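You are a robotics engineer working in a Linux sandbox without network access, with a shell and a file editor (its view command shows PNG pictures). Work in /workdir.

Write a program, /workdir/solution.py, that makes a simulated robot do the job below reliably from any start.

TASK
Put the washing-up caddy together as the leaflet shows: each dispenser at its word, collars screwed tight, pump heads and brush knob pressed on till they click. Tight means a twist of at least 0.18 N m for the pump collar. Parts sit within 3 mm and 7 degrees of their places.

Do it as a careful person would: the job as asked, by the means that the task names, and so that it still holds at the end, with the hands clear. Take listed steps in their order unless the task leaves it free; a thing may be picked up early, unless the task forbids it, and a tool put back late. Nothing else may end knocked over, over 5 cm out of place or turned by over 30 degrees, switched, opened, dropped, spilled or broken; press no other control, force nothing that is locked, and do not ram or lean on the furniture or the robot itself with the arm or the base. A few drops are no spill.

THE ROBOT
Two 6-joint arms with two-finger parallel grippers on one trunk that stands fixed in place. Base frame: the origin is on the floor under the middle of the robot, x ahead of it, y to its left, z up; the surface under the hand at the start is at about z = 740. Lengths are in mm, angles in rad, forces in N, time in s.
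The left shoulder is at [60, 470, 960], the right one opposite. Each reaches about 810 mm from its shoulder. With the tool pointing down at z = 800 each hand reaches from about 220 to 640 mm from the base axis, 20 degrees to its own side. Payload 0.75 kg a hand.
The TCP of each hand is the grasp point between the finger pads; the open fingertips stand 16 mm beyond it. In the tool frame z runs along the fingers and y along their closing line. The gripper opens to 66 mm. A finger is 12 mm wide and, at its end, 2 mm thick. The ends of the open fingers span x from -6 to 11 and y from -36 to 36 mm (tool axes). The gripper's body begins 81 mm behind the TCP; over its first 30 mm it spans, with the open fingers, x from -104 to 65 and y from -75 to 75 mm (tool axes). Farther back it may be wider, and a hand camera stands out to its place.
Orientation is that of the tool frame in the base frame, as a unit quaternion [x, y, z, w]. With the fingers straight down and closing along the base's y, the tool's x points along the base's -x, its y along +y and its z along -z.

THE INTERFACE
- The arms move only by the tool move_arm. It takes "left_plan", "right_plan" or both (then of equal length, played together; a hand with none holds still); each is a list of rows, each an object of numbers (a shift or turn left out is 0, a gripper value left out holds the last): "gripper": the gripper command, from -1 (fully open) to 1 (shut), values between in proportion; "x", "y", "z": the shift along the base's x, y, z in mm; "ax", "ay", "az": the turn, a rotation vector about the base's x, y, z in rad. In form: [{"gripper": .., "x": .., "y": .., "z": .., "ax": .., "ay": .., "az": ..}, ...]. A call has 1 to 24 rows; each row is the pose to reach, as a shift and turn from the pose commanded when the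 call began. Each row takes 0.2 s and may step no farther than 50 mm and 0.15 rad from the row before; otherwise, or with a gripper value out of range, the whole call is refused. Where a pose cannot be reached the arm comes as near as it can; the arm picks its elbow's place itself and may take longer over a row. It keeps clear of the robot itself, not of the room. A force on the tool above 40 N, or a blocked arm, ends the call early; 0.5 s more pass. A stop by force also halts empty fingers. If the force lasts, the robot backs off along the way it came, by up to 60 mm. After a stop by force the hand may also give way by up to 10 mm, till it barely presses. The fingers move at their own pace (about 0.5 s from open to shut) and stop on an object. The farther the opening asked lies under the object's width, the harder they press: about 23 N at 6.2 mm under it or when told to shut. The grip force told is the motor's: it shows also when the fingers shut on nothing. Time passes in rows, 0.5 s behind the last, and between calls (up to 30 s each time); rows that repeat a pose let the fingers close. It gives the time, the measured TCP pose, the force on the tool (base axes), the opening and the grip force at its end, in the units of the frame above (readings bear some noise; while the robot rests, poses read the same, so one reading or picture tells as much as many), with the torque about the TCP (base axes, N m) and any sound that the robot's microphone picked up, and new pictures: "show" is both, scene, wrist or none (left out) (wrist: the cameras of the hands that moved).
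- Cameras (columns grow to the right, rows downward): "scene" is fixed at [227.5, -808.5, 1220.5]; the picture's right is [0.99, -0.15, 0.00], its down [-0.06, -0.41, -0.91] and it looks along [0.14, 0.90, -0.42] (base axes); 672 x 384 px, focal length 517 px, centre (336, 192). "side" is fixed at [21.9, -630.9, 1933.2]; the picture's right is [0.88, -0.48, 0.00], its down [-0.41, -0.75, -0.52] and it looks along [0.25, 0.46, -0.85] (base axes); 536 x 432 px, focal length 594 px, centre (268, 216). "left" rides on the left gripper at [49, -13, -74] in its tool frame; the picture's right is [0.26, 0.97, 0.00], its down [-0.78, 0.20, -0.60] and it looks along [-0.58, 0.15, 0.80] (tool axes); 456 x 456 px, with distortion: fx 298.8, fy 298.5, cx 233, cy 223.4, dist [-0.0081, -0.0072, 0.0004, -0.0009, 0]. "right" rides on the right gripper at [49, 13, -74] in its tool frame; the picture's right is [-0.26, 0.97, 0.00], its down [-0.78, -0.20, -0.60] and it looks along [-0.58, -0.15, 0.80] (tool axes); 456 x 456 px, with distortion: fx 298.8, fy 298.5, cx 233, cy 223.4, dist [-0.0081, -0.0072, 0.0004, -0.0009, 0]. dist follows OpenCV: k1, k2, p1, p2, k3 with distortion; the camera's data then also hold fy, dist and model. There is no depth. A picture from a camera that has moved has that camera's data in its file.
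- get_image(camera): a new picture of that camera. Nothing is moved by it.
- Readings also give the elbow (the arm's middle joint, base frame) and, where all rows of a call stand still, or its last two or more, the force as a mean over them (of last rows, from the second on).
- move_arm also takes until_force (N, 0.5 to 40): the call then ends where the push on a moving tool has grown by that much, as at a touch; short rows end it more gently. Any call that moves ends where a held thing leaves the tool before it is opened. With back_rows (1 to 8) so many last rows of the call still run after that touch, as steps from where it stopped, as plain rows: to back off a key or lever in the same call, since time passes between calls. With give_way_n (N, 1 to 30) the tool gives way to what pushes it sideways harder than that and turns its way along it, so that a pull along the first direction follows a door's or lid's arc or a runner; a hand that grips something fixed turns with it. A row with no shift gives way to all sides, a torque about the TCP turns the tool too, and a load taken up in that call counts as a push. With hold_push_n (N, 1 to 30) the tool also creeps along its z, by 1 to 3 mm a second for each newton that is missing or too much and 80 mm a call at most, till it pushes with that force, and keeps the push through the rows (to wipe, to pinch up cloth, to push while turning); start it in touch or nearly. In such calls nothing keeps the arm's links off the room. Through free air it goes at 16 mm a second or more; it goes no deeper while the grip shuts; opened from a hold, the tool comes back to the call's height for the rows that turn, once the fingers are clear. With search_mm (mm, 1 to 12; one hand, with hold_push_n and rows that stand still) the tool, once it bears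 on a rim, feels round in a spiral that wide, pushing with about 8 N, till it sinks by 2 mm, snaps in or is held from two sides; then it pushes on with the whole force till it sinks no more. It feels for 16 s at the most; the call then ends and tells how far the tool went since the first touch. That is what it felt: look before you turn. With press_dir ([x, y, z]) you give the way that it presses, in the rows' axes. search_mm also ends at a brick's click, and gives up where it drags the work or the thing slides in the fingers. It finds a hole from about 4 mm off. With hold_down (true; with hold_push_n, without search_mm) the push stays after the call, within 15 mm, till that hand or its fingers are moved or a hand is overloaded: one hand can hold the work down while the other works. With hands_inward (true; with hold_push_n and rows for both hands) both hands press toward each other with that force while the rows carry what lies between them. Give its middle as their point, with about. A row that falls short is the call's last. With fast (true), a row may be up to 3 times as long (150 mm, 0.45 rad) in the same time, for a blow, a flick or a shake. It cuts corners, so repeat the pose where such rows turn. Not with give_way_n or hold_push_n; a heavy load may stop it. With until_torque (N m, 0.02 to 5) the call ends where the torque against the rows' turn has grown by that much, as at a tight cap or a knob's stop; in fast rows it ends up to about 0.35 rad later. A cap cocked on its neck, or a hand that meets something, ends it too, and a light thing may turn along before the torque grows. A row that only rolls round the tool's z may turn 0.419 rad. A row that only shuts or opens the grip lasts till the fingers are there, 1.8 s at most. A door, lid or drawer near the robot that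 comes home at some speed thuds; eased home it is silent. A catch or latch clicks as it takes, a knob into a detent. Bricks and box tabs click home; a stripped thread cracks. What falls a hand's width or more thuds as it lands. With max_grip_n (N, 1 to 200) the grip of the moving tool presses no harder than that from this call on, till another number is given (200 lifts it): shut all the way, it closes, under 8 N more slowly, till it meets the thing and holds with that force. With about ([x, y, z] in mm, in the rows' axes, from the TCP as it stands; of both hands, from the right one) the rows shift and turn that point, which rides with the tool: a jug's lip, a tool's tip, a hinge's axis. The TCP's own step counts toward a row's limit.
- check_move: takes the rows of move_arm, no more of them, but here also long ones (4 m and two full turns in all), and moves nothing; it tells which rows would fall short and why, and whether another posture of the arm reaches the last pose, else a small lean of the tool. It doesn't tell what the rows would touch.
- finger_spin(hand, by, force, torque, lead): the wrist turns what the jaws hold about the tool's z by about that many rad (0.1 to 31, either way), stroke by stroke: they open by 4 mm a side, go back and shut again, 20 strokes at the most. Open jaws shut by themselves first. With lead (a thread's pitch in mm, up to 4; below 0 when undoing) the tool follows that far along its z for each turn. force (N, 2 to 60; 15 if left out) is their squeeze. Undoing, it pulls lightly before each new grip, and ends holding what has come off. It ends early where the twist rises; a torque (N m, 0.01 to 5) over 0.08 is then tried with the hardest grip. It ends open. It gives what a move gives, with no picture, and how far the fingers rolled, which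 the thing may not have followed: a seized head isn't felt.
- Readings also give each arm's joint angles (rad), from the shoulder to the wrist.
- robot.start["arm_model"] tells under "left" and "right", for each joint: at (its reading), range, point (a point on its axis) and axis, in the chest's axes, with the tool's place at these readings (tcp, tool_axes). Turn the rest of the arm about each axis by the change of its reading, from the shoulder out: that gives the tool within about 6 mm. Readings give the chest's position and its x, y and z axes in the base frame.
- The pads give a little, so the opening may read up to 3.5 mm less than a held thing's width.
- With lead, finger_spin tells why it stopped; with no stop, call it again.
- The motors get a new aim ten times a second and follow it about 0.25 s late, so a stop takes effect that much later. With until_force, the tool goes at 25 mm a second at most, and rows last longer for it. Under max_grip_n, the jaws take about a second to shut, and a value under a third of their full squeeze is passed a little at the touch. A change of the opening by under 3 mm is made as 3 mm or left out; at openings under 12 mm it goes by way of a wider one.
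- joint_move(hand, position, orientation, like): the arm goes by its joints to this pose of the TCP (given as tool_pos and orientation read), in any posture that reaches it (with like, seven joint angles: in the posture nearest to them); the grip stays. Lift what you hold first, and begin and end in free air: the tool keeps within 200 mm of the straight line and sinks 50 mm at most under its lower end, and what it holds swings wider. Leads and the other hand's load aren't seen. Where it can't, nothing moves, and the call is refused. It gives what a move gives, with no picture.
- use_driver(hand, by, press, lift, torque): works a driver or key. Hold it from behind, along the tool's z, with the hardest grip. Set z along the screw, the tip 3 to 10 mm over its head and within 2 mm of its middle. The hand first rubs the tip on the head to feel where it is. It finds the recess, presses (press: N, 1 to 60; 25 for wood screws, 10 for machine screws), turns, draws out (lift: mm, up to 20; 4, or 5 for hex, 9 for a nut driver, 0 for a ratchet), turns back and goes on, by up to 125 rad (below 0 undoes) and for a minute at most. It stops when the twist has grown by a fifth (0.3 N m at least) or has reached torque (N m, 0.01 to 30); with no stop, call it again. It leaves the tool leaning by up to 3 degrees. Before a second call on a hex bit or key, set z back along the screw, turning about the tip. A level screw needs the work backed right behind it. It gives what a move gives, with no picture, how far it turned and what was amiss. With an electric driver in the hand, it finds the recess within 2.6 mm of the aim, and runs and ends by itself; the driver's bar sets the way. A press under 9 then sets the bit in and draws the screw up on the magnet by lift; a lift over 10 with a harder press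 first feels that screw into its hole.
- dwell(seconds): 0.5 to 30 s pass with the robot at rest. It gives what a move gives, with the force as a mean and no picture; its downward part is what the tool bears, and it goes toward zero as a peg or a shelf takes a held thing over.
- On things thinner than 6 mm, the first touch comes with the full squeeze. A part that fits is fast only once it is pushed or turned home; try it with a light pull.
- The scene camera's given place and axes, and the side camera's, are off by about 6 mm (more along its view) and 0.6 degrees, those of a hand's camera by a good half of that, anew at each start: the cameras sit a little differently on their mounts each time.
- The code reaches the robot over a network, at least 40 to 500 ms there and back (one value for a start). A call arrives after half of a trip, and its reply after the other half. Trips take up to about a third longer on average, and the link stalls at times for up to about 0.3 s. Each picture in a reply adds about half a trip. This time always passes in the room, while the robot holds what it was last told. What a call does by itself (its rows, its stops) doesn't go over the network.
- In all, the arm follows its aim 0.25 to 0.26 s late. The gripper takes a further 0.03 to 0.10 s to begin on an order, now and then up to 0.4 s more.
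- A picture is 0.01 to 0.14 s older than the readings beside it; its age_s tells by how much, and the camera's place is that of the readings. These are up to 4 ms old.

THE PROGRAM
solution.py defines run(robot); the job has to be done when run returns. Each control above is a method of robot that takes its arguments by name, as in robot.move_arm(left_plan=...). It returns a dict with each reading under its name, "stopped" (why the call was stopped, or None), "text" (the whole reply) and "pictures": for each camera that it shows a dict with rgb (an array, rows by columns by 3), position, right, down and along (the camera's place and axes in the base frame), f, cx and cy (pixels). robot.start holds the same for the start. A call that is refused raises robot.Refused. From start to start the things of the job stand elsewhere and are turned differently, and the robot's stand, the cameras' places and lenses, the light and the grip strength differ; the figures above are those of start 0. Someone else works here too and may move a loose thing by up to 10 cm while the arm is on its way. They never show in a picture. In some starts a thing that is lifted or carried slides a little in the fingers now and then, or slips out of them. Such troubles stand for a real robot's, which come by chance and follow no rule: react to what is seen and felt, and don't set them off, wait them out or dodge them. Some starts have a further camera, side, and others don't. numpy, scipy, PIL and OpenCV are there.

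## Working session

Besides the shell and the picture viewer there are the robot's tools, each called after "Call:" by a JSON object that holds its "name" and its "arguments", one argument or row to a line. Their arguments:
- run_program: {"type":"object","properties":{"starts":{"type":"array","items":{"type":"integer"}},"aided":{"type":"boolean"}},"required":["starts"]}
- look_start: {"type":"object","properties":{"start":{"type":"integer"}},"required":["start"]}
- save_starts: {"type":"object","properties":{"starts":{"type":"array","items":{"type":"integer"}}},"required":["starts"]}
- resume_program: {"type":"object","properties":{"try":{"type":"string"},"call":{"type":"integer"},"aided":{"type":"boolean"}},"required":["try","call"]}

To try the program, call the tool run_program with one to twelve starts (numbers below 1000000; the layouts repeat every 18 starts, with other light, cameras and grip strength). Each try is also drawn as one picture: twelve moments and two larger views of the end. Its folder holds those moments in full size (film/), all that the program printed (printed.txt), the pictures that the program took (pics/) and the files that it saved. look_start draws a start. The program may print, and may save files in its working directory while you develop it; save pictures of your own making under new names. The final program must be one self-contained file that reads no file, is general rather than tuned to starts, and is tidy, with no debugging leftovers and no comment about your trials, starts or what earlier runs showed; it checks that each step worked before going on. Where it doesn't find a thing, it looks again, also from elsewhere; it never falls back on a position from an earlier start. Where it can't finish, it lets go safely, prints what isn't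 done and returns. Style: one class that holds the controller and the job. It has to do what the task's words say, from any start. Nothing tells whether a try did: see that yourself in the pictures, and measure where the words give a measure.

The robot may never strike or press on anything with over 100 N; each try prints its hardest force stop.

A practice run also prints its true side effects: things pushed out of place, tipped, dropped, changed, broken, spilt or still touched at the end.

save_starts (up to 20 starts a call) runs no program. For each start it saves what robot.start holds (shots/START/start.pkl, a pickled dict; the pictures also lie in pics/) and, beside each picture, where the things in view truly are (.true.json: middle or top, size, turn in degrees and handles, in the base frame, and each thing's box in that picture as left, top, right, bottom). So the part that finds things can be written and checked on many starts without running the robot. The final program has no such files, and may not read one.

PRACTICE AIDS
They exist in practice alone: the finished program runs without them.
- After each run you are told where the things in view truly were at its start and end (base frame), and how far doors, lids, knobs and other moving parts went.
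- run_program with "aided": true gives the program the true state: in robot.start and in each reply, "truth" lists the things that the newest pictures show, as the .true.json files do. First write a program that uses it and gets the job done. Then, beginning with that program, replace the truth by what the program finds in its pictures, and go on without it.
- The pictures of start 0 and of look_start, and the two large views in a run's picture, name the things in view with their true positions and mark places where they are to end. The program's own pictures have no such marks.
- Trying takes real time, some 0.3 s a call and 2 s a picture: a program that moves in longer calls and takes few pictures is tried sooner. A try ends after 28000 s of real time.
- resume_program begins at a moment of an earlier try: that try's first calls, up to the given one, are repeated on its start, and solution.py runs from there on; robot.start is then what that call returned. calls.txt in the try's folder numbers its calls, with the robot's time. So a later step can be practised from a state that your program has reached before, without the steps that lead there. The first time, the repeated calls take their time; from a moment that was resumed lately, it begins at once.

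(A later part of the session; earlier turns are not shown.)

Call:
{"name": "run_program", "arguments": {
  "starts": [72,73,74,75,76,77,78,79,80,81,82,83]
}}

```text
start 72: the program ran to its end; ended at 1271 s after 666 calls; force stops 0; side effects: none; picture: runs/038_start72/film.png
truly, at the start (base frame, mm): caddy base middle [502.0, 9.0, 760.0], turned -86.0 degrees; dish soap dispenser middle [417.0, 367.0, 794.0], turned -117.0 degrees; soap pump middle [520.0, -214.0, 819.0], turned -97.0 degrees; hand soap dispenser middle [321.0, 163.0, 794.0], turned -7.0 degrees; soap pump middle [580.0, -221.0, 819.0], turned -97.0 degrees; drain grid middle [622.0, 303.0, 768.0], turned 131.0 degrees; pumice block middle [385.0, 247.0, 767.0], turned 45.0 degrees; laundry soap bar middle [422.0, -279.0, 767.0], turned 87.0 degrees; brush dish middle [383.0, -178.0, 752.0], turned -21.0 degrees; brush head middle [311.0, -288.0, 764.0], turned -139.0 degrees; pump collar middle [409.0, -14.0, 748.0], turned -70.0 degrees; pump head middle [309.0, 2.0, 750.0], turned 125.0 degrees; pump collar middle [355.0, 88.0, 748.0], turned -33.0 degrees; pump head middle [358.0, -108.0, 750.0], turned -72.0 degrees; brush knob middle [604.0, -117.0, 756.0], turned 68.0 degrees; pump block middle [550.0, -217.0, 776.0], turned -97.0 degrees
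truly, at the end (base frame, mm): caddy base middle [502.0, 9.0, 760.0], turned -86.0 degrees; dish soap dispenser middle [495.0, 117.0, 804.0], turned -177.0 degrees; soap pump middle [495.0, 117.0, 827.0], turned -137.0 degrees; hand soap dispenser middle [500.0, 50.0, 804.0], turned 4.0 degrees; soap pump middle [499.0, 51.0, 827.0], turned -31.0 degrees; drain grid middle [505.0, -24.0, 778.0], turned 94.0 degrees; pumice block middle [502.0, -5.0, 783.0], turned -86.0 degrees; laundry soap bar middle [505.0, -45.0, 783.0], turned -86.0 degrees; brush dish middle [510.0, -97.0, 762.0], turned 13.0 degrees; brush head middle [510.0, -97.0, 779.0], turned 107.0 degrees; pump collar middle [495.0, 117.0, 855.0], turned 86.0 degrees; pump head middle [483.0, 116.0, 894.0], turned -87.0 degrees; pump collar middle [500.0, 50.0, 855.0], turned -164.0 degrees; pump head middle [488.0, 50.0, 894.0], turned -87.0 degrees; brush knob middle [510.0, -97.0, 807.0], turned 73.0 degrees; plate hoop middle [480.0, -645.0, 793.0], turned -90.0 degrees
Mishap: the first head is not where it was
The caddy is put together.

start 73: the program ran to its end; ended at 1066 s after 594 calls; force stops 0; side effects: none; picture: runs/038_start73/film.png
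truly, at the start (base frame, mm): caddy base middle [433.0, 110.0, 760.0], turned -90.0 degrees; dish soap dispenser middle [408.0, 480.0, 794.0], turned -128.0 degrees; soap pump middle [475.0, -186.0, 819.0], turned -85.0 degrees; hand soap dispenser middle [349.0, 366.0, 794.0], turned 68.0 degrees; soap pump middle [535.0, -181.0, 819.0], turned -85.0 degrees; drain grid middle [566.0, 195.0, 768.0], turned -85.0 degrees; pumice block middle [348.0, 108.0, 767.0], turned 3.0 degrees; laundry soap bar middle [547.0, -89.0, 767.0], turned -111.0 degrees; brush dish middle [302.0, -85.0, 752.0], turned -47.0 degrees; brush head middle [290.0, -174.0, 764.0], turned -172.0 degrees; pump collar middle [277.0, 317.0, 748.0], turned -32.0 degrees; pump head middle [287.0, 105.0, 750.0], turned 3.0 degrees; pump collar middle [276.0, 209.0, 748.0], turned 179.0 degrees; pump head middle [332.0, -10.0, 750.0], turned -114.0 degrees; brush knob middle [527.0, 38.0, 756.0], turned 69.0 degrees; filter spout middle [496.0, 576.0, 812.0], turned -90.0 degrees
truly, at the end (base frame, mm): caddy base middle [433.0, 110.0, 760.0], turned -90.0 degrees; dish soap dispenser middle [433.0, 218.0, 804.0], turned 179.0 degrees; soap pump middle [434.0, 152.0, 827.0], turned 3.0 degrees; hand soap dispenser middle [433.0, 152.0, 804.0], turned -1.0 degrees; soap pump middle [434.0, 217.0, 827.0], turned -146.0 degrees; drain grid middle [434.0, 77.0, 778.0], turned 90.0 degrees; pumice block middle [433.0, 97.0, 783.0], turned -90.0 degrees; laundry soap bar middle [433.0, 56.0, 783.0], turned -90.0 degrees; brush dish middle [434.0, 3.0, 762.0], turned -66.0 degrees; brush head middle [433.0, 4.0, 779.0], turned 111.0 degrees; pump collar middle [433.0, 218.0, 855.0], turned 135.0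 degrees; pump head middle [422.0, 152.0, 895.0], turned -93.0 degrees; pump collar middle [433.0, 152.0, 855.0], turned 2.0 degrees; pump head middle [422.0, 218.0, 895.0], turned -92.0 degrees; brush knob middle [433.0, 4.0, 807.0], turned 114.0 degrees; filter spout middle [496.0, 576.0, 812.0], turned -90.0 degrees
The caddy is put together.

start 74: the program ran to its end; ended at 1203 s after 683 calls; force stops 0; side effects: none; picture: runs/038_start74/film.png
truly, at the start (base frame, mm): caddy base middle [550.0, 278.0, 760.0], turned 89.0 degrees; dish soap dispenser middle [451.0, 337.0, 794.0], turned -103.0 degrees; soap pump middle [455.0, -170.0, 819.0], turned -97.0 degrees; hand soap dispenser middle [401.0, 238.0, 794.0], turned -108.0 degrees; soap pump middle [514.0, -178.0, 819.0], turned -97.0 degrees; drain grid middle [320.0, 337.0, 768.0], turned 122.0 degrees; pumice block middle [346.0, 145.0, 767.0], turned 135.0 degrees; laundry soap bar middle [432.0, -20.0, 767.0], turned -99.0 degrees; brush dish middle [292.0, -47.0, 752.0], turned -166.0 degrees; brush head middle [290.0, -232.0, 764.0], turned 124.0 degrees; pump collar middle [450.0, 157.0, 748.0], turned -117.0 degrees; pump head middle [291.0, 38.0, 750.0], turned -79.0 degrees; pump collar middle [386.0, 71.0, 748.0], turned -140.0 degrees; pump head middle [495.0, -99.0, 750.0], turned -46.0 degrees; brush knob middle [482.0, 71.0, 756.0], turned 148.0 degrees; link tube middle [359.0, 521.0, 771.0], turned -90.0 degrees
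truly, at the end (base frame, mm): caddy base middle [550.0, 278.0, 760.0], turned 89.0 degrees; dish soap dispenser middle [548.0, 170.0, 804.0], turned -91.0 degrees; soap pump middle [549.0, 169.0, 827.0], turned -4.0 degrees; hand soap dispenser middle [549.0, 235.0, 804.0], turned -91.0 degrees; soap pump middle [549.0, 236.0, 827.0], turned -175.0 degrees; drain grid middle [551.0, 312.0, 778.0], turned -91.0 degrees; pumice block middle [550.0, 292.0, 783.0], turned 88.0 degrees; laundry soap bar middle [550.0, 331.0, 783.0], turned -91.0 degrees; brush dish middle [552.0, 384.0, 762.0], turned -177.0 degrees; brush head middle [553.0, 382.0, 779.0], turned 107.0 degrees; pump collar middle [548.0, 170.0, 855.0], turned 48.0 degrees; pump head middle [561.0, 169.0, 894.0], turned 90.0 degrees; pump collar middle [549.0, 235.0, 855.0], turned 59.0 degrees; pump head middle [561.0, 235.0, 894.0], turned 89.0 degrees; brush knob middle [553.0, 382.0, 807.0], turned 131.0 degrees; filter spout middle [496.0, 526.0, 812.0], turned -90.0 degrees
Mishap: stopped in row 5 (left hand): the held thing left the tool; the commanded pose is now the measured one
The caddy is put together.

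start 75: the program ran to its end; ended at 1106 s after 634 calls; force stops 0; side effects: none; picture: runs/038_start75/film.png
truly, at the start (base frame, mm): caddy base middle [483.0, -90.0, 760.0], turned -90.0 degrees; dish soap dispenser middle [565.0, 224.0, 794.0], turned 16.0 degrees; soap pump middle [446.0, -373.0, 819.0], turned -73.0 degrees; hand soap dispenser middle [594.0, 131.0, 794.0], turned 32.0 degrees; soap pump middle [503.0, -356.0, 819.0], turned -73.0 degrees; drain grid middle [349.0, 170.0, 768.0], turned -163.0 degrees; pumice block middle [615.0, -71.0, 767.0], turned -158.0 degrees; laundry soap bar middle [597.0, -307.0, 767.0], turned 67.0 degrees; brush dish middle [326.0, -244.0, 752.0], turned -126.0 degrees; brush head middle [353.0, -367.0, 764.0], turned 85.0 degrees; pump collar middle [369.0, 26.0, 748.0], turned 18.0 degrees; pump head middle [388.0, -98.0, 750.0], turned -48.0 degrees; pump collar middle [329.0, -63.0, 748.0], turned -18.0 degrees; pump head middle [300.0, -121.0, 750.0], turned -75.0 degrees; brush knob middle [595.0, -218.0, 756.0], turned 102.0 degrees; pump block middle [475.0, -365.0, 776.0], turned -73.0 degrees
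truly, at the end (base frame, mm): caddy base middle [483.0, -90.0, 760.0], turned -90.0 degrees; dish soap dispenser middle [483.0, 18.0, 804.0], turned 0.0 degrees; soap pump middle [484.0, -47.0, 827.0], turned -80.0 degrees; hand soap dispenser middle [484.0, -47.0, 804.0], turned 0.0 degrees; soap pump middle [483.0, 18.0, 827.0], turned -122.0 degrees; drain grid middle [482.0, -123.0, 778.0], turned 90.0 degrees; pumice block middle [483.0, -103.0, 783.0], turned 90.0 degrees; laundry soap bar middle [483.0, -143.0, 783.0], turned 90.0 degrees; brush dish middle [484.0, -195.0, 762.0], turned -96.0 degrees; brush head middle [484.0, -196.0, 779.0], turned 130.0 degrees; pump collar middle [484.0, -47.0, 855.0], turned 173.0 degrees; pump head middle [471.0, 18.0, 894.0], turned -89.0 degrees; pump collar middle [483.0, 18.0, 855.0], turned 160.0 degrees; pump head middle [472.0, -47.0, 894.0], turned -90.0 degrees; brush knob middle [484.0, -196.0, 807.0], turned 103.0 degrees; inlet elbow middle [465.0, 457.0, 767.0], turned -90.0 degrees
The caddy is put together.

start 76: the program ran to its end; ended at 1520 s after 780 calls; force stops 0; side effects: none; picture: runs/038_start76/film.png
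truly, at the start (base frame, mm): caddy base middle [518.0, -28.0, 760.0], turned -94.0 degrees; dish soap dispenser middle [503.0, 295.0, 794.0], turned 21.0 degrees; soap pump middle [494.0, -334.0, 819.0], turned -87.0 degrees; hand soap dispenser middle [490.0, 209.0, 794.0], turned 178.0 degrees; soap pump middle [554.0, -330.0, 819.0], turned -87.0 degrees; drain grid middle [337.0, 263.0, 768.0], turned -87.0 degrees; pumice block middle [408.0, 175.0, 767.0], turned -120.0 degrees; laundry soap bar middle [638.0, -339.0, 767.0], turned -158.0 degrees; brush dish middle [419.0, -222.0, 752.0], turned 109.0 degrees; brush head middle [389.0, -303.0, 764.0], turned -22.0 degrees; pump collar middle [380.0, 42.0, 748.0], turned 18.0 degrees; pump head middle [425.0, -119.0, 750.0], turned -165.0 degrees; pump collar middle [363.0, -37.0, 748.0], turned 89.0 degrees; pump head middle [303.0, -179.0, 750.0], turned 93.0 degrees; brush knob middle [538.0, -215.0, 756.0], turned 136.0 degrees; pump block middle [524.0, -332.0, 776.0], turned -87.0 degrees
truly, at the end (base frame, mm): caddy base middle [518.0, -28.0, 760.0], turned -94.0 degrees; dish soap dispenser middle [524.0, 80.0, 804.0], turned -4.0 degrees; soap pump middle [521.0, 14.0, 827.0], turned 21.0 degrees; hand soap dispenser middle [521.0, 14.0, 804.0], turned 176.0 degrees; soap pump middle [524.0, 80.0, 827.0], turned -119.0 degrees; drain grid middle [516.0, -61.0, 778.0], turned -94.0 degrees; pumice block middle [516.0, -41.0, 783.0], turned 86.0 degrees; laundry soap bar middle [514.0, -81.0, 783.0], turned 87.0 degrees; brush dish middle [512.0, -133.0, 762.0], turned 151.0 degrees; brush head middle [512.0, -132.0, 779.0], turned 4.0 degrees; pump collar middle [524.0, 80.0, 855.0], turned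 167.0 degrees; pump head middle [512.0, 81.0, 895.0], turned -95.0 degrees; pump collar middle [521.0, 14.0, 855.0], turned -126.0 degrees; pump head middle [509.0, 15.0, 894.0], turned -94.0 degrees; brush knob middle [512.0, -132.0, 807.0], turned 146.0 degrees; plate hoop middle [480.0, -695.0, 793.0], turned -90.0 degrees
Mishap: stopped in row 5 (left hand): the held thing left the tool; the commanded pose is now the measured one
The caddy is put together.

start 77: the program ran to its end; ended at 1328 s after 634 calls; force stops 0; side effects: none; picture: runs/038_start77/film.png
truly, at the start (base frame, mm): caddy base middle [429.0, -59.0, 760.0], turned 83.0 degrees; dish soap dispenser middle [361.0, 150.0, 794.0], turned -79.0 degrees; soap pump middle [421.0, -263.0, 819.0], turned -112.0 degrees; hand soap dispenser middle [549.0, 149.0, 794.0], turned 152.0 degrees; soap pump middle [477.0, -286.0, 819.0], turned -112.0 degrees; drain grid middle [432.0, 311.0, 768.0], turned -35.0 degrees; pumice block middle [592.0, 240.0, 767.0], turned 150.0 degrees; laundry soap bar middle [560.0, -91.0, 767.0], turned -26.0 degrees; brush dish middle [284.0, -318.0, 752.0], turned 44.0 degrees; brush head middle [371.0, -368.0, 764.0], turned 12.0 degrees; pump collar middle [301.0, 70.0, 748.0], turned 10.0 degrees; pump head middle [297.0, -86.0, 750.0], turned 107.0 degrees; pump collar middle [296.0, 13.0, 748.0], turned -100.0 degrees; pump head middle [297.0, -174.0, 750.0], turned 60.0 degrees; brush knob middle [549.0, -205.0, 756.0], turned -176.0 degrees; pump block middle [449.0, -274.0, 776.0], turned -112.0 degrees
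truly, at the end (base frame, mm): caddy base middle [429.0, -59.0, 760.0], turned 83.0 degrees; dish soap dispenser middle [417.0, -166.0, 804.0], turned 173.0 degrees; soap pump middle [417.0, -166.0, 827.0], turned -103.0 degrees; hand soap dispenser middle [424.0, -101.0, 804.0], turned 173.0 degrees; soap pump middle [424.0, -100.0, 827.0], turned -74.0 degrees; drain grid middle [433.0, -26.0, 778.0], turned -97.0 degrees; pumice block middle [429.0, -44.0, 783.0], turned 83.0 degrees; laundry soap bar middle [435.0, -7.0, 783.0], turned -97.0 degrees; brush dish middle [442.0, 46.0, 762.0], turned 169.0 degrees; brush head middle [442.0, 47.0, 779.0], turned -42.0 degrees; pump collar middle [424.0, -101.0, 855.0], turned 170.0 degrees; pump head middle [436.0, -102.0, 895.0], turned 83.0 degrees; pump collar middle [417.0, -166.0, 855.0], turned 63.0 degrees; pump head middle [429.0, -167.0, 895.0], turned 82.0 degrees; brush knob middle [442.0, 47.0, 807.0], turned -113.0 degrees; filter spout middle [496.0, 426.0, 812.0], turned -90.0 degrees
Mishap: stopped in row 5 (left hand): the held thing left the tool; the commanded pose is now the measured one
Mishap: the dish is not where it was
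The caddy is put together.

start 78: the program ran to its end; ended at 1217 s after 663 calls; force stops 0; side effects: none; picture: runs/038_start78/film.png
truly, at the start (base frame, mm): caddy base middle [466.0, -67.0, 760.0], turned -88.0 degrees; dish soap dispenser middle [384.0, 206.0, 794.0], turned 56.0 degrees; soap pump middle [562.0, -275.0, 819.0], turned -105.0 degrees; hand soap dispenser middle [466.0, 178.0, 794.0], turned -102.0 degrees; soap pump middle [620.0, -290.0, 819.0], turned -105.0 degrees; drain grid middle [612.0, 112.0, 768.0], turned -61.0 degrees; pumice block middle [517.0, 261.0, 767.0], turned 25.0 degrees; laundry soap bar middle [593.0, 7.0, 767.0], turned 19.0 degrees; brush dish middle [581.0, -86.0, 752.0], turned 31.0 degrees; brush head middle [335.0, -309.0, 764.0], turned 44.0 degrees; pump collar middle [376.0, -37.0, 748.0], turned -148.0 degrees; pump head middle [374.0, -99.0, 750.0], turned -126.0 degrees; pump collar middle [303.0, -35.0, 748.0], turned 115.0 degrees; pump head middle [379.0, -242.0, 750.0], turned 104.0 degrees; brush knob middle [563.0, -181.0, 756.0], turned 147.0 degrees; link tube middle [409.0, 371.0, 771.0], turned -90.0 degrees
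truly, at the end (base frame, mm): caddy base middle [466.0, -67.0, 760.0], turned -88.0 degrees; dish soap dispenser middle [462.0, 41.0, 804.0], turned 92.0 degrees; soap pump middle [462.0, 41.0, 827.0], turned -26.0 degrees; hand soap dispenser middle [464.0, -24.0, 804.0], turned -88.0 degrees; soap pump middle [464.0, -24.0, 827.0], turned -75.0 degrees; drain grid middle [468.0, -101.0, 778.0], turned -87.0 degrees; pumice block middle [467.0, -81.0, 783.0], turned -86.0 degrees; laundry soap bar middle [468.0, -121.0, 783.0], turned 93.0 degrees; brush dish middle [471.0, -172.0, 762.0], turned 47.0 degrees; brush head middle [472.0, -172.0, 779.0], turned 76.0 degrees; pump collar middle [464.0, -24.0, 855.0], turned 21.0 degrees; pump head middle [452.0, -25.0, 894.0], turned -88.0 degrees; pump collar middle [462.0, 41.0, 855.0], turned -64.0 degrees; pump head middle [450.0, 41.0, 895.0], turned -88.0 degrees; brush knob middle [472.0, -172.0, 807.0], turned 134.0 degrees; inlet elbow middle [465.0, 457.0, 767.0], turned -90.0 degrees
The caddy is put together.

start 79: the program ran to its end; ended at 1247 s after 618 calls; force stops 0; side effects: none; picture: runs/038_start79/film.png
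truly, at the start (base frame, mm): caddy base middle [466.0, 0.0, 760.0], turned -91.0 degrees; dish soap dispenser middle [565.0, 309.0, 794.0], turned 156.0 degrees; soap pump middle [510.0, -201.0, 819.0], turned -93.0 degrees; hand soap dispenser middle [440.0, 242.0, 794.0], turned -108.0 degrees; soap pump middle [570.0, -204.0, 819.0], turned -93.0 degrees; drain grid middle [346.0, 222.0, 768.0], turned 12.0 degrees; pumice block middle [566.0, 123.0, 767.0], turned 179.0 degrees; laundry soap bar middle [419.0, -285.0, 767.0], turned 26.0 degrees; brush dish middle [357.0, -145.0, 752.0], turned -69.0 degrees; brush head middle [338.0, -226.0, 764.0], turned 103.0 degrees; pump collar middle [325.0, 121.0, 748.0], turned -176.0 degrees; pump head middle [362.0, -23.0, 750.0], turned -82.0 degrees; pump collar middle [296.0, -6.0, 748.0], turned -104.0 degrees; pump head middle [352.0, -77.0, 750.0], turned -88.0 degrees; brush knob middle [569.0, -72.0, 756.0], turned 100.0 degrees; pump block middle [540.0, -202.0, 776.0], turned -93.0 degrees
truly, at the end (base frame, mm): caddy base middle [467.0, 0.0, 760.0], turned -92.0 degrees; dish soap dispenser middle [470.0, 107.0, 804.0], turned 178.0 degrees; soap pump middle [470.0, 107.0, 827.0], turned -121.0 degrees; hand soap dispenser middle [468.0, 42.0, 804.0], turned -92.0 degrees; soap pump middle [468.0, 41.0, 827.0], turned -119.0 degrees; drain grid middle [466.0, -34.0, 778.0], turned 88.0 degrees; pumice block middle [466.0, -14.0, 783.0], turned -92.0 degrees; laundry soap bar middle [466.0, -53.0, 783.0], turned -91.0 degrees; brush dish middle [464.0, -106.0, 762.0], turned -41.0 degrees; brush head middle [465.0, -106.0, 779.0], turned 116.0 degrees; pump collar middle [470.0, 107.0, 855.0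], turned -79.0 degrees; pump head middle [458.0, 108.0, 895.0], turned -93.0 degrees; pump collar middle [468.0, 42.0, 855.0], turned 45.0 degrees; pump head middle [456.0, 42.0, 894.0], turned -93.0 degrees; brush knob middle [465.0, -106.0, 807.0], turned 113.0 degrees; filter spout middle [546.0, 476.0, 812.0], turned -90.0 degrees
Mishap: the first collar is not where it was
The caddy is put together.

start 80: the program ran to its end; ended at 1347 s after 676 calls; force stops 0; side effects: none; picture: runs/038_start80/film.png
truly, at the start (base frame, mm): caddy base middle [484.0, 16.0, 760.0], turned -88.0 degrees; dish soap dispenser middle [370.0, 258.0, 794.0], turned -60.0 degrees; soap pump middle [441.0, -242.0, 819.0], turned -76.0 degrees; hand soap dispenser middle [463.0, 219.0, 794.0], turned 4.0 degrees; soap pump middle [499.0, -227.0, 819.0], turned -76.0 degrees; drain grid middle [604.0, 331.0, 768.0], turned 171.0 degrees; pumice block middle [570.0, 242.0, 767.0], turned 128.0 degrees; laundry soap bar middle [605.0, 68.0, 767.0], turned 113.0 degrees; brush dish middle [374.0, -337.0, 752.0], turned 156.0 degrees; brush head middle [331.0, -190.0, 764.0], turned 121.0 degrees; pump collar middle [336.0, 104.0, 748.0], turned 140.0 degrees; pump head middle [392.0, -87.0, 750.0], turned 23.0 degrees; pump collar middle [365.0, 46.0, 748.0], turned -91.0 degrees; pump head middle [454.0, -159.0, 750.0], turned -76.0 degrees; brush knob middle [601.0, -86.0, 756.0], turned 145.0 degrees; link tube middle [409.0, 471.0, 771.0], turned -90.0 degrees
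truly, at the end (base frame, mm): caddy base middle [484.0, 15.0, 760.0], turned -88.0 degrees; dish soap dispenser middle [481.0, 123.0, 804.0], turned -89.0 degrees; soap pump middle [483.0, 58.0, 827.0], turned -128.0 degrees; hand soap dispenser middle [483.0, 58.0, 804.0], turned 2.0 degrees; soap pump middle [480.0, 124.0, 827.0], turned -122.0 degrees; drain grid middle [486.0, -18.0, 778.0], turned 92.0 degrees; pumice block middle [484.0, 1.0, 783.0], turned -88.0 degrees; laundry soap bar middle [485.0, -37.0, 783.0], turned 93.0 degrees; brush dish middle [489.0, -90.0, 762.0], turned 177.0 degrees; brush head middle [490.0, -89.0, 779.0], turned 108.0 degrees; pump collar middle [483.0, 58.0, 855.0], turned -110.0 degrees; pump head middle [469.0, 124.0, 895.0], turned -91.0 degrees; pump collar middle [481.0, 123.0, 855.0], turned 80.0 degrees; pump head middle [472.0, 58.0, 894.0], turned -90.0 degrees; brush knob middle [490.0, -89.0, 807.0], turned 178.0 degrees; filter spout middle [546.0, 476.0, 812.0], turned -90.0 degrees
The caddy is put together.

start 81: the program ran to its end; ended at 1456 s after 702 calls; force stops 0; side effects: none; picture: runs/038_start81/film.png
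truly, at the start (base frame, mm): caddy base middle [500.0, 12.0, 760.0], turned -98.0 degrees; dish soap dispenser middle [479.0, 322.0, 794.0], turned -156.0 degrees; soap pump middle [498.0, -234.0, 819.0], turned -119.0 degrees; hand soap dispenser middle [608.0, 140.0, 794.0], turned -86.0 degrees; soap pump middle [551.0, -263.0, 819.0], turned -119.0 degrees; drain grid middle [353.0, 360.0, 768.0], turned -84.0 degrees; pumice block middle [521.0, 212.0, 767.0], turned -108.0 degrees; laundry soap bar middle [627.0, -136.0, 767.0], turned 86.0 degrees; brush dish middle [374.0, -148.0, 752.0], turned 116.0 degrees; brush head middle [368.0, -257.0, 764.0], turned -94.0 degrees; pump collar middle [345.0, 137.0, 748.0], turned -145.0 degrees; pump head middle [334.0, -10.0, 750.0], turned -89.0 degrees; pump collar middle [376.0, 73.0, 748.0], turned -60.0 degrees; pump head middle [309.0, -70.0, 750.0], turned 102.0 degrees; brush knob middle [625.0, 25.0, 756.0], turned 45.0 degrees; filter spout middle [546.0, 476.0, 812.0], turned -90.0 degrees
truly, at the end (base frame, mm): caddy base middle [501.0, 12.0, 760.0], turned -98.0 degrees; dish soap dispenser middle [516.0, 120.0, 804.0], turned 172.0 degrees; soap pump middle [516.0, 119.0, 827.0], turned -22.0 degrees; hand soap dispenser middle [507.0, 54.0, 804.0], turned -98.0 degrees; soap pump middle [507.0, 54.0, 827.0], turned -159.0 degrees; drain grid middle [497.0, -21.0, 778.0], turned 82.0 degrees; pumice block middle [498.0, -1.0, 783.0], turned -98.0 degrees; laundry soap bar middle [494.0, -40.0, 783.0], turned 83.0 degrees; brush dish middle [486.0, -93.0, 762.0], turned 137.0 degrees; brush head middle [487.0, -92.0, 779.0], turned -87.0 degrees; pump collar middle [516.0, 120.0, 855.0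], turned 105.0 degrees; pump head middle [504.0, 121.0, 895.0], turned -100.0 degrees; pump collar middle [507.0, 54.0, 855.0], turned -170.0 degrees; pump head middle [495.0, 56.0, 895.0], turned -98.0 degrees; brush knob middle [487.0, -92.0, 807.0], turned -42.0 degrees; plate hoop middle [480.0, -645.0, 793.0], turned -90.0 degrees
Mishap: stopped in row 6 (left hand): the held thing left the tool; the commanded pose is now the measured one
The caddy is put together.

start 82: the program ran to its end; ended at 1373 s after 688 calls; force stops 0; side effects: none; picture: runs/038_start82/film.png
truly, at the start (base frame, mm): caddy base middle [493.0, 7.0, 760.0], turned 80.0 degrees; dish soap dispenser middle [565.0, 403.0, 794.0], turned -67.0 degrees; soap pump middle [501.0, -234.0, 819.0], turned -88.0 degrees; hand soap dispenser middle [485.0, 352.0, 794.0], turned -94.0 degrees; soap pump middle [561.0, -232.0, 819.0], turned -88.0 degrees; drain grid middle [329.0, 319.0, 768.0], turned -121.0 degrees; pumice block middle [557.0, 311.0, 767.0], turned -168.0 degrees; laundry soap bar middle [614.0, -121.0, 767.0], turned 58.0 degrees; brush dish middle [367.0, -150.0, 752.0], turned 26.0 degrees; brush head middle [346.0, -243.0, 764.0], turned 15.0 degrees; pump collar middle [318.0, 186.0, 748.0], turned -67.0 degrees; pump head middle [383.0, 83.0, 750.0], turned -124.0 degrees; pump collar middle [383.0, 185.0, 748.0], turned -74.0 degrees; pump head middle [343.0, -64.0, 750.0], turned 43.0 degrees; brush knob middle [615.0, -23.0, 756.0], turned 30.0 degrees; link tube middle [409.0, 521.0, 771.0], turned -90.0 degrees
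truly, at the end (base frame, mm): caddy base middle [492.0, 8.0, 760.0], turned 81.0 degrees; dish soap dispenser middle [476.0, -99.0, 804.0], turned 171.0 degrees; soap pump middle [486.0, -34.0, 827.0], turned -71.0 degrees; hand soap dispenser middle [486.0, -34.0, 804.0], turned 171.0 degrees; soap pump middle [476.0, -98.0, 827.0], turned -109.0 degrees; drain grid middle [498.0, 41.0, 778.0], turned 81.0 degrees; pumice block middle [494.0, 21.0, 783.0], turned -100.0 degrees; laundry soap bar middle [500.0, 60.0, 783.0], turned -99.0 degrees; brush dish middle [509.0, 112.0, 762.0], turned 16.0 degrees; brush head middle [509.0, 112.0, 779.0], turned 37.0 degrees; pump collar middle [476.0, -99.0, 855.0], turned -163.0 degrees; pump head middle [498.0, -36.0, 894.0], turned 80.0 degrees; pump collar middle [486.0, -34.0, 855.0], turned -10.0 degrees; pump head middle [487.0, -100.0, 895.0], turned 80.0 degrees; brush knob middle [509.0, 112.0, 807.0], turned 6.0 degrees; filter spout middle [546.0, 526.0, 812.0], turned -90.0 degrees
The caddy is put together.

start 83: the program ran to its end; ended at 1231 s after 653 calls; force stops 0; side effects: none; picture: runs/038_start83/film.png
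truly, at the start (base frame, mm): caddy base middle [483.0, -90.0, 760.0], turned -90.0 degrees; dish soap dispenser middle [407.0, 152.0, 794.0], turned 14.0 degrees; soap pump middle [490.0, -360.0, 819.0], turned -71.0 degrees; hand soap dispenser middle [503.0, 104.0, 794.0], turned -89.0 degrees; soap pump middle [547.0, -341.0, 819.0], turned -71.0 degrees; drain grid middle [598.0, 51.0, 768.0], turned -117.0 degrees; pumice block middle [538.0, 235.0, 767.0], turned -21.0 degrees; laundry soap bar middle [632.0, -64.0, 767.0], turned -169.0 degrees; brush dish middle [319.0, -281.0, 752.0], turned 175.0 degrees; brush head middle [405.0, -304.0, 764.0], turned -32.0 degrees; pump collar middle [390.0, 36.0, 748.0], turned -7.0 degrees; pump head middle [339.0, -104.0, 750.0], turned -45.0 degrees; pump collar middle [368.0, -38.0, 748.0], turned -131.0 degrees; pump head middle [309.0, -192.0, 750.0], turned -169.0 degrees; brush knob middle [625.0, -172.0, 756.0], turned 11.0 degrees; pump block middle [518.0, -350.0, 776.0], turned -71.0 degrees
truly, at the end (base frame, mm): caddy base middle [483.0, -90.0, 760.0], turned -90.0 degrees; dish soap dispenser middle [484.0, 18.0, 804.0], turned 0.0 degrees; soap pump middle [483.0, -48.0, 827.0], turned 0.0 degrees; hand soap dispenser middle [483.0, -48.0, 804.0], turned -90.0 degrees; soap pump middle [484.0, 18.0, 827.0], turned 29.0 degrees; drain grid middle [483.0, -123.0, 778.0], turned -90.0 degrees; pumice block middle [483.0, -103.0, 783.0], turned 90.0 degrees; laundry soap bar middle [482.0, -142.0, 783.0], turned 91.0 degrees; brush dish middle [484.0, -196.0, 762.0], turned -140.0 degrees; brush head middle [484.0, -196.0, 779.0], turned 27.0 degrees; pump collar middle [484.0, 18.0, 855.0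], turned 113.0 degrees; pump head middle [471.0, -48.0, 894.0], turned -91.0 degrees; pump collar middle [483.0, -48.0, 855.0], turned 52.0 degrees; pump head middle [472.0, 19.0, 895.0], turned -91.0 degrees; brush knob middle [484.0, -196.0, 807.0], turned -19.0 degrees; inlet elbow middle [465.0, 457.0, 767.0], turned -90.0 degrees
The caddy is put together.
```

```bash
cd /workdir; md5sum solution.py final_v2.py; cat chk.py; python chk.py <<'E'
72|502 9 -86|495 117 -177|500 50 4|505 -24 94|502 -5 -86|505 -45 -86|510 -97|483 116 -87|488 50 -87
73|433 110 -90|433 218 179|433 152 -1|434 77 90|433 97 -90|433 56 -90|434 3|422 152 -93|422 218 -92
74|550 278 89|548 170 -91|549 235 -91|551 312 -91|550 292 88|550 331 -91|552 384|561 169 90|561 235 89
75|483 -90 -90|483 18 0|484 -47 0|482 -123 90|483 -103 90|483 -143 90|484 -195|471 18 -89|472 -47 -90
76|518 -28 -94|524 80 -4|521 14 176|516 -61 -94|516 -41 86|514 -81 87|512 -133|512 81 -95|509 15 -94
77|429 -59 83|417 -166 173|424 -101 173|433 -26 -97|429 -44 83|435 -7 -97|442 46|436 -102 83|429 -167 82
78|466 -67 -88|462 41 92|464 -24 -88|468 -101 -87|467 -81 -86|468 -121 93|471 -172|452 -25 -88|450 41 -88
79|467 0 -92|470 107 178|468 42 -92|466 -34 88|466 -14 -92|466 -53 -91|464 -106|458 108 -93|456 42 -93
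80|484 15 -88|481 123 -89|483 58 2|486 -18 92|484 1 -88|485 -37 93|489 -90|469 124 -91|472 58 -90
81|501 12 -98|516 120 172|507 54 -98|497 -21 82|498 -1 -98|494 -40 83|486 -93|504 121 -100|495 56 -98
82|492 8 81|476 -99 171|486 -34 171|498 41 81|494 21 -100|500 60 -99|509 112|498 -36 80|487 -100 80
83|483 -90 -90|484 18 0|483 -48 -90|483 -123 -90|483 -103 90|482 -142 91|484 -196|471 -48 -91|472 19 -91
E
```

```text
c0e44b71f5b33dbb7c21badd8a011d3f  solution.py
c0e44b71f5b33dbb7c21badd8a011d3f  final_v2.py
import numpy as np,sys
# start: base x,y,yaw | DISH x,y,yaw | HANDS x,y,yaw | grid | pumice | soap | dish x,y | head1 x,y,yaw | head2
def check(text):
  for line in text.strip().split('\n'):
    s,*g=[np.array(p.split(),float) for p in line.split('|')]
    b=g[0]; r=np.exp(-1j*np.radians(b[2])); loc=lambda p:(complex(p[0],p[1])-complex(b[0],b[1]))*r
    wrap=lambda a,p:(a+p/2)%p-p/2
    errs=[abs(loc(p)-x) for p,x in zip(g[1:7],(-108,-42,33.6,14.8,52.5,105.6))]
    yaws=[wrap(p[2]-b[2],per) for p,per in zip(g[1:6],(90,90,180,180,180))]+[wrap(p[2]-b[2],360) for p in g[7:]]
    print(int(s[0]),'mm',np.round(errs,1),'deg',np.round(yaws).astype(int),'OK' if max(errs)<3 and max(np.abs(yaws))<7 else 'BAD')
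if __name__=='__main__': check(sys.stdin.read())
72 mm [0.6 1.3 0.8 1.3 1.8 0.9] deg [-1  0  0  0  0 -1 -1] OK
73 mm [0.  0.  1.2 1.8 1.5 1.7] deg [-1 -1  0  0  0 -3 -2] OK
74 mm [0.1 1.  0.6 0.8 1.  0.4] deg [ 0  0  0 -1  0  1  0] OK
75 mm [0.  1.4 1.2 1.8 0.5 1.2] deg [0 0 0 0 0 1 0] OK
76 mm [1.6 0.1 0.6 2.  0.7 1.4] deg [ 0  0  0  0  1 -1  0] OK
77 mm [1.2 0.3 0.4 1.8 0.4 0.2] deg [ 0  0  0  0  0  0 -1] OK
78 mm [0.2 1.2 0.9 0.9 1.5 1.4] deg [0 0 1 2 1 0 0] OK
79 mm [1.2 0.5 0.5 0.9 1.  0.8] deg [ 0  0  0  0  1 -1 -1] OK
80 mm [0.8 1.1 1.  0.9 1.  1.4] deg [-1  0  0  0  1 -3 -2] OK
81 mm [1.1 0.4 0.7 1.9 0.3 0.5] deg [ 0  0  0  0  1 -2  0] OK
82 mm [1.  0.8 0.8 1.6 0.3 0.6] deg [ 0  0  0 -1  0 -1 -1] OK
83 mm [1.  0.  0.6 1.8 1.1 1.1] deg [ 0  0  0  0  1 -1 -1] OK
```

```bash
cd /workdir; ls runs | tail -20; ls runs/038_start77; cat runs/038_start77/printed.txt; wc -l solution.py
```

```text
036_start68
036_start69
036_start70
036_start71
037_start63
037_start64
037_start69
037_start70
038_start72
038_start73
038_start74
038_start75
038_start76
038_start77
038_start78
038_start79
038_start80
038_start81
038_start82
038_start83
calls.txt
film
film.png
pics
printed.txt
solution.py
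Mishap: stopped in row 5 (left hand): the held thing left the tool; the commanded pose is now the measured one
Mishap: the dish is not where it was
The caddy is put together.
2169 solution.py
```

View /workdir/runs/038_start77/film.png

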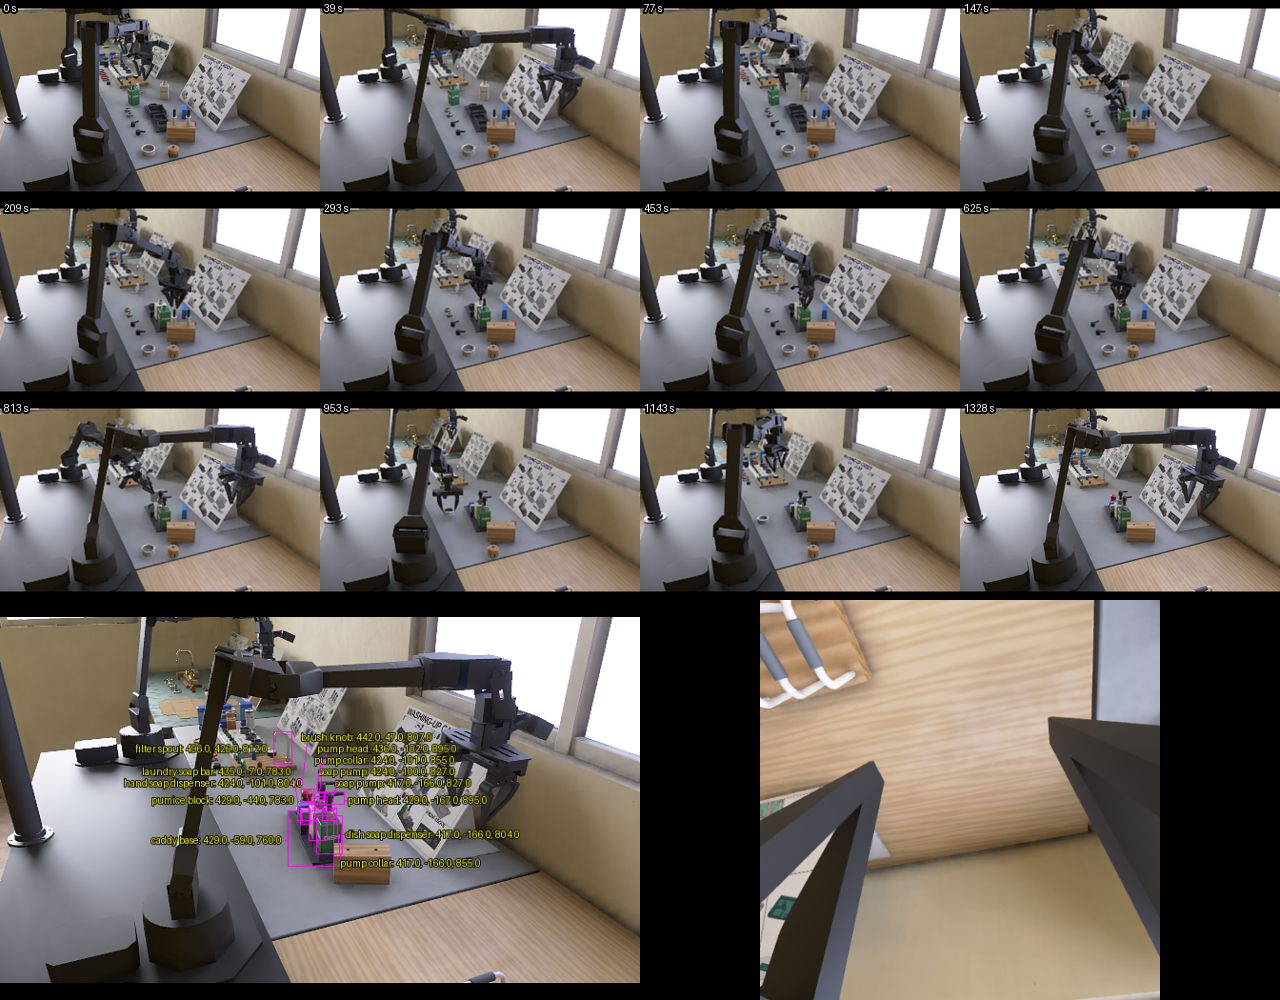

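```bash
cd /workdir; for s in $(seq 72 83); do echo "== $s"; cat runs/038_start$s/printed.txt; md5sum runs/038_start$s/solution.py | cut -c1-8; done; grep -nE "open\(|imwrite|np\.save|pickle|truth|import os" solution.py; grep -n "^class \|^def " solution.py | head -80
```

```text
== 72
Mishap: the first head is not where it was
The caddy is put together.
c0e44b71
== 73
The caddy is put together.
c0e44b71
== 74
Mishap: stopped in row 5 (left hand): the held thing left the tool; the commanded pose is now the measured one
The caddy is put together.
c0e44b71
== 75
The caddy is put together.
c0e44b71
== 76
Mishap: stopped in row 5 (left hand): the held thing left the tool; the commanded pose is now the measured one
The caddy is put together.
c0e44b71
== 77
Mishap: stopped in row 5 (left hand): the held thing left the tool; the commanded pose is now the measured one
Mishap: the dish is not where it was
The caddy is put together.
c0e44b71
== 78
The caddy is put together.
c0e44b71
== 79
Mishap: the first collar is not where it was
The caddy is put together.
c0e44b71
== 80
The caddy is put together.
c0e44b71
== 81
Mishap: stopped in row 6 (left hand): the held thing left the tool; the commanded pose is now the measured one
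The caddy is put together.
c0e44b71
== 82
The caddy is put together.
c0e44b71
== 83
The caddy is put together.
c0e44b71
27:def pose(shift=(0, 0, 0), turn=(0, 0, 0)):
37:def spin(axis, angle):
46:def twist(step):
50:def untwist(frame):
54:def inverse(frame):
58:def carry(frame, points):
66:def adjoint(frame):
72:def raised(frame, height):
76:def heading(frame):
80:def lean(frame):
84:def way_up(frame):
89:def stands(frame):
93:def upright(frame, height=TABLE):
97:def length(vectors):
101:def unit(vectors):
105:def wrap(angle, period=2 * np.pi):
109:def pointing(place, azimuth, tilt=0):
128:def senses(hand):
132:def chain(hand, joints):
141:def forward(hand, joints):
145:def jacobian(hand, joints, point):
152:def backward(hand, tool):
167:def read_joints(hand, reading):
181:def sag(hand, joints):
193:def lathe(profile, x=0, sides=32):
200:def prism(profile, x=0, y=0, bevel=0):
210:def box(a, b, low, high, y=0, bevel=0):
215:def well(x, a, b, top):
220:def mesh(lofts, crease=62):
246:def outline(shape, eye, step):
259:def hides(shape, frame, points):
275:def slab(a, b, low, high, x=0, y=0):
280:def drum(radius, low, high, x=0):
284:def walls(x, a, b, top):
289:def gaps(solids, points):
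298:def skin(solids, step):
311:def finger_loft(sign):
321:def finger_pair(opening):
338:def hand_skin(opening):
344:def hand_solids(opening):
351:def hand_room(frame, own, other):
357:def grip_at(point, width, closing="", handicap=0):
364:def sort(lofts, solids, rims, turns, grips=(), rests=(), crease=62, swing=np.pi, apart=(7, 7), doubt=2.5, play=14,
405:def ring(radius, z, x=0):
409:def frame_of(a, b, z, x=0, y=0):
495:def step(part, host, seat, mouths, finish=None, play=8):
527:def make_view(picture, hand, joints, opening):
535:def silhouette(views):
542:def project(view, points):
552:def in_picture(view, pixels):
556:def pick_up(image, pixels, border=cv2.BORDER_REPLICATE):
561:def edge_field(view, blur):
574:def doubled(normals):
578:def trace(view, shape, frame, screens, step=4):
595:def edges_near(view, marks, reach):
608:def fit_outline(view, shape, frame, screens, spread, motion, rounds):
631:def search_outline(view, marks, frame, spread, count, random):
651:def best_fit(view, shape, frame, screens, spread, random):
665:def facing_points(shape, frame, random):
677:def free_mask(view, screens):
686:def unexplained(view, screens):
696:def showing(view, points, screens):
705:def coverage(view, camera, points):
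711:def votes(view, camera, shape, frame, shifts):
722:def relief(quads):
730:def landings(heights, points, cells):
736:def distinct(frames, kind, count):
748:def plan_view(sights, height, blur):
767:def rim_matches(kind, plane_at, area, count):
812:class Mishap(Exception):
816:class Missing(Mishap):
824:class Gone(Mishap):
828:class Node:
837:class CaddyJob:
2162:def run(robot):
```

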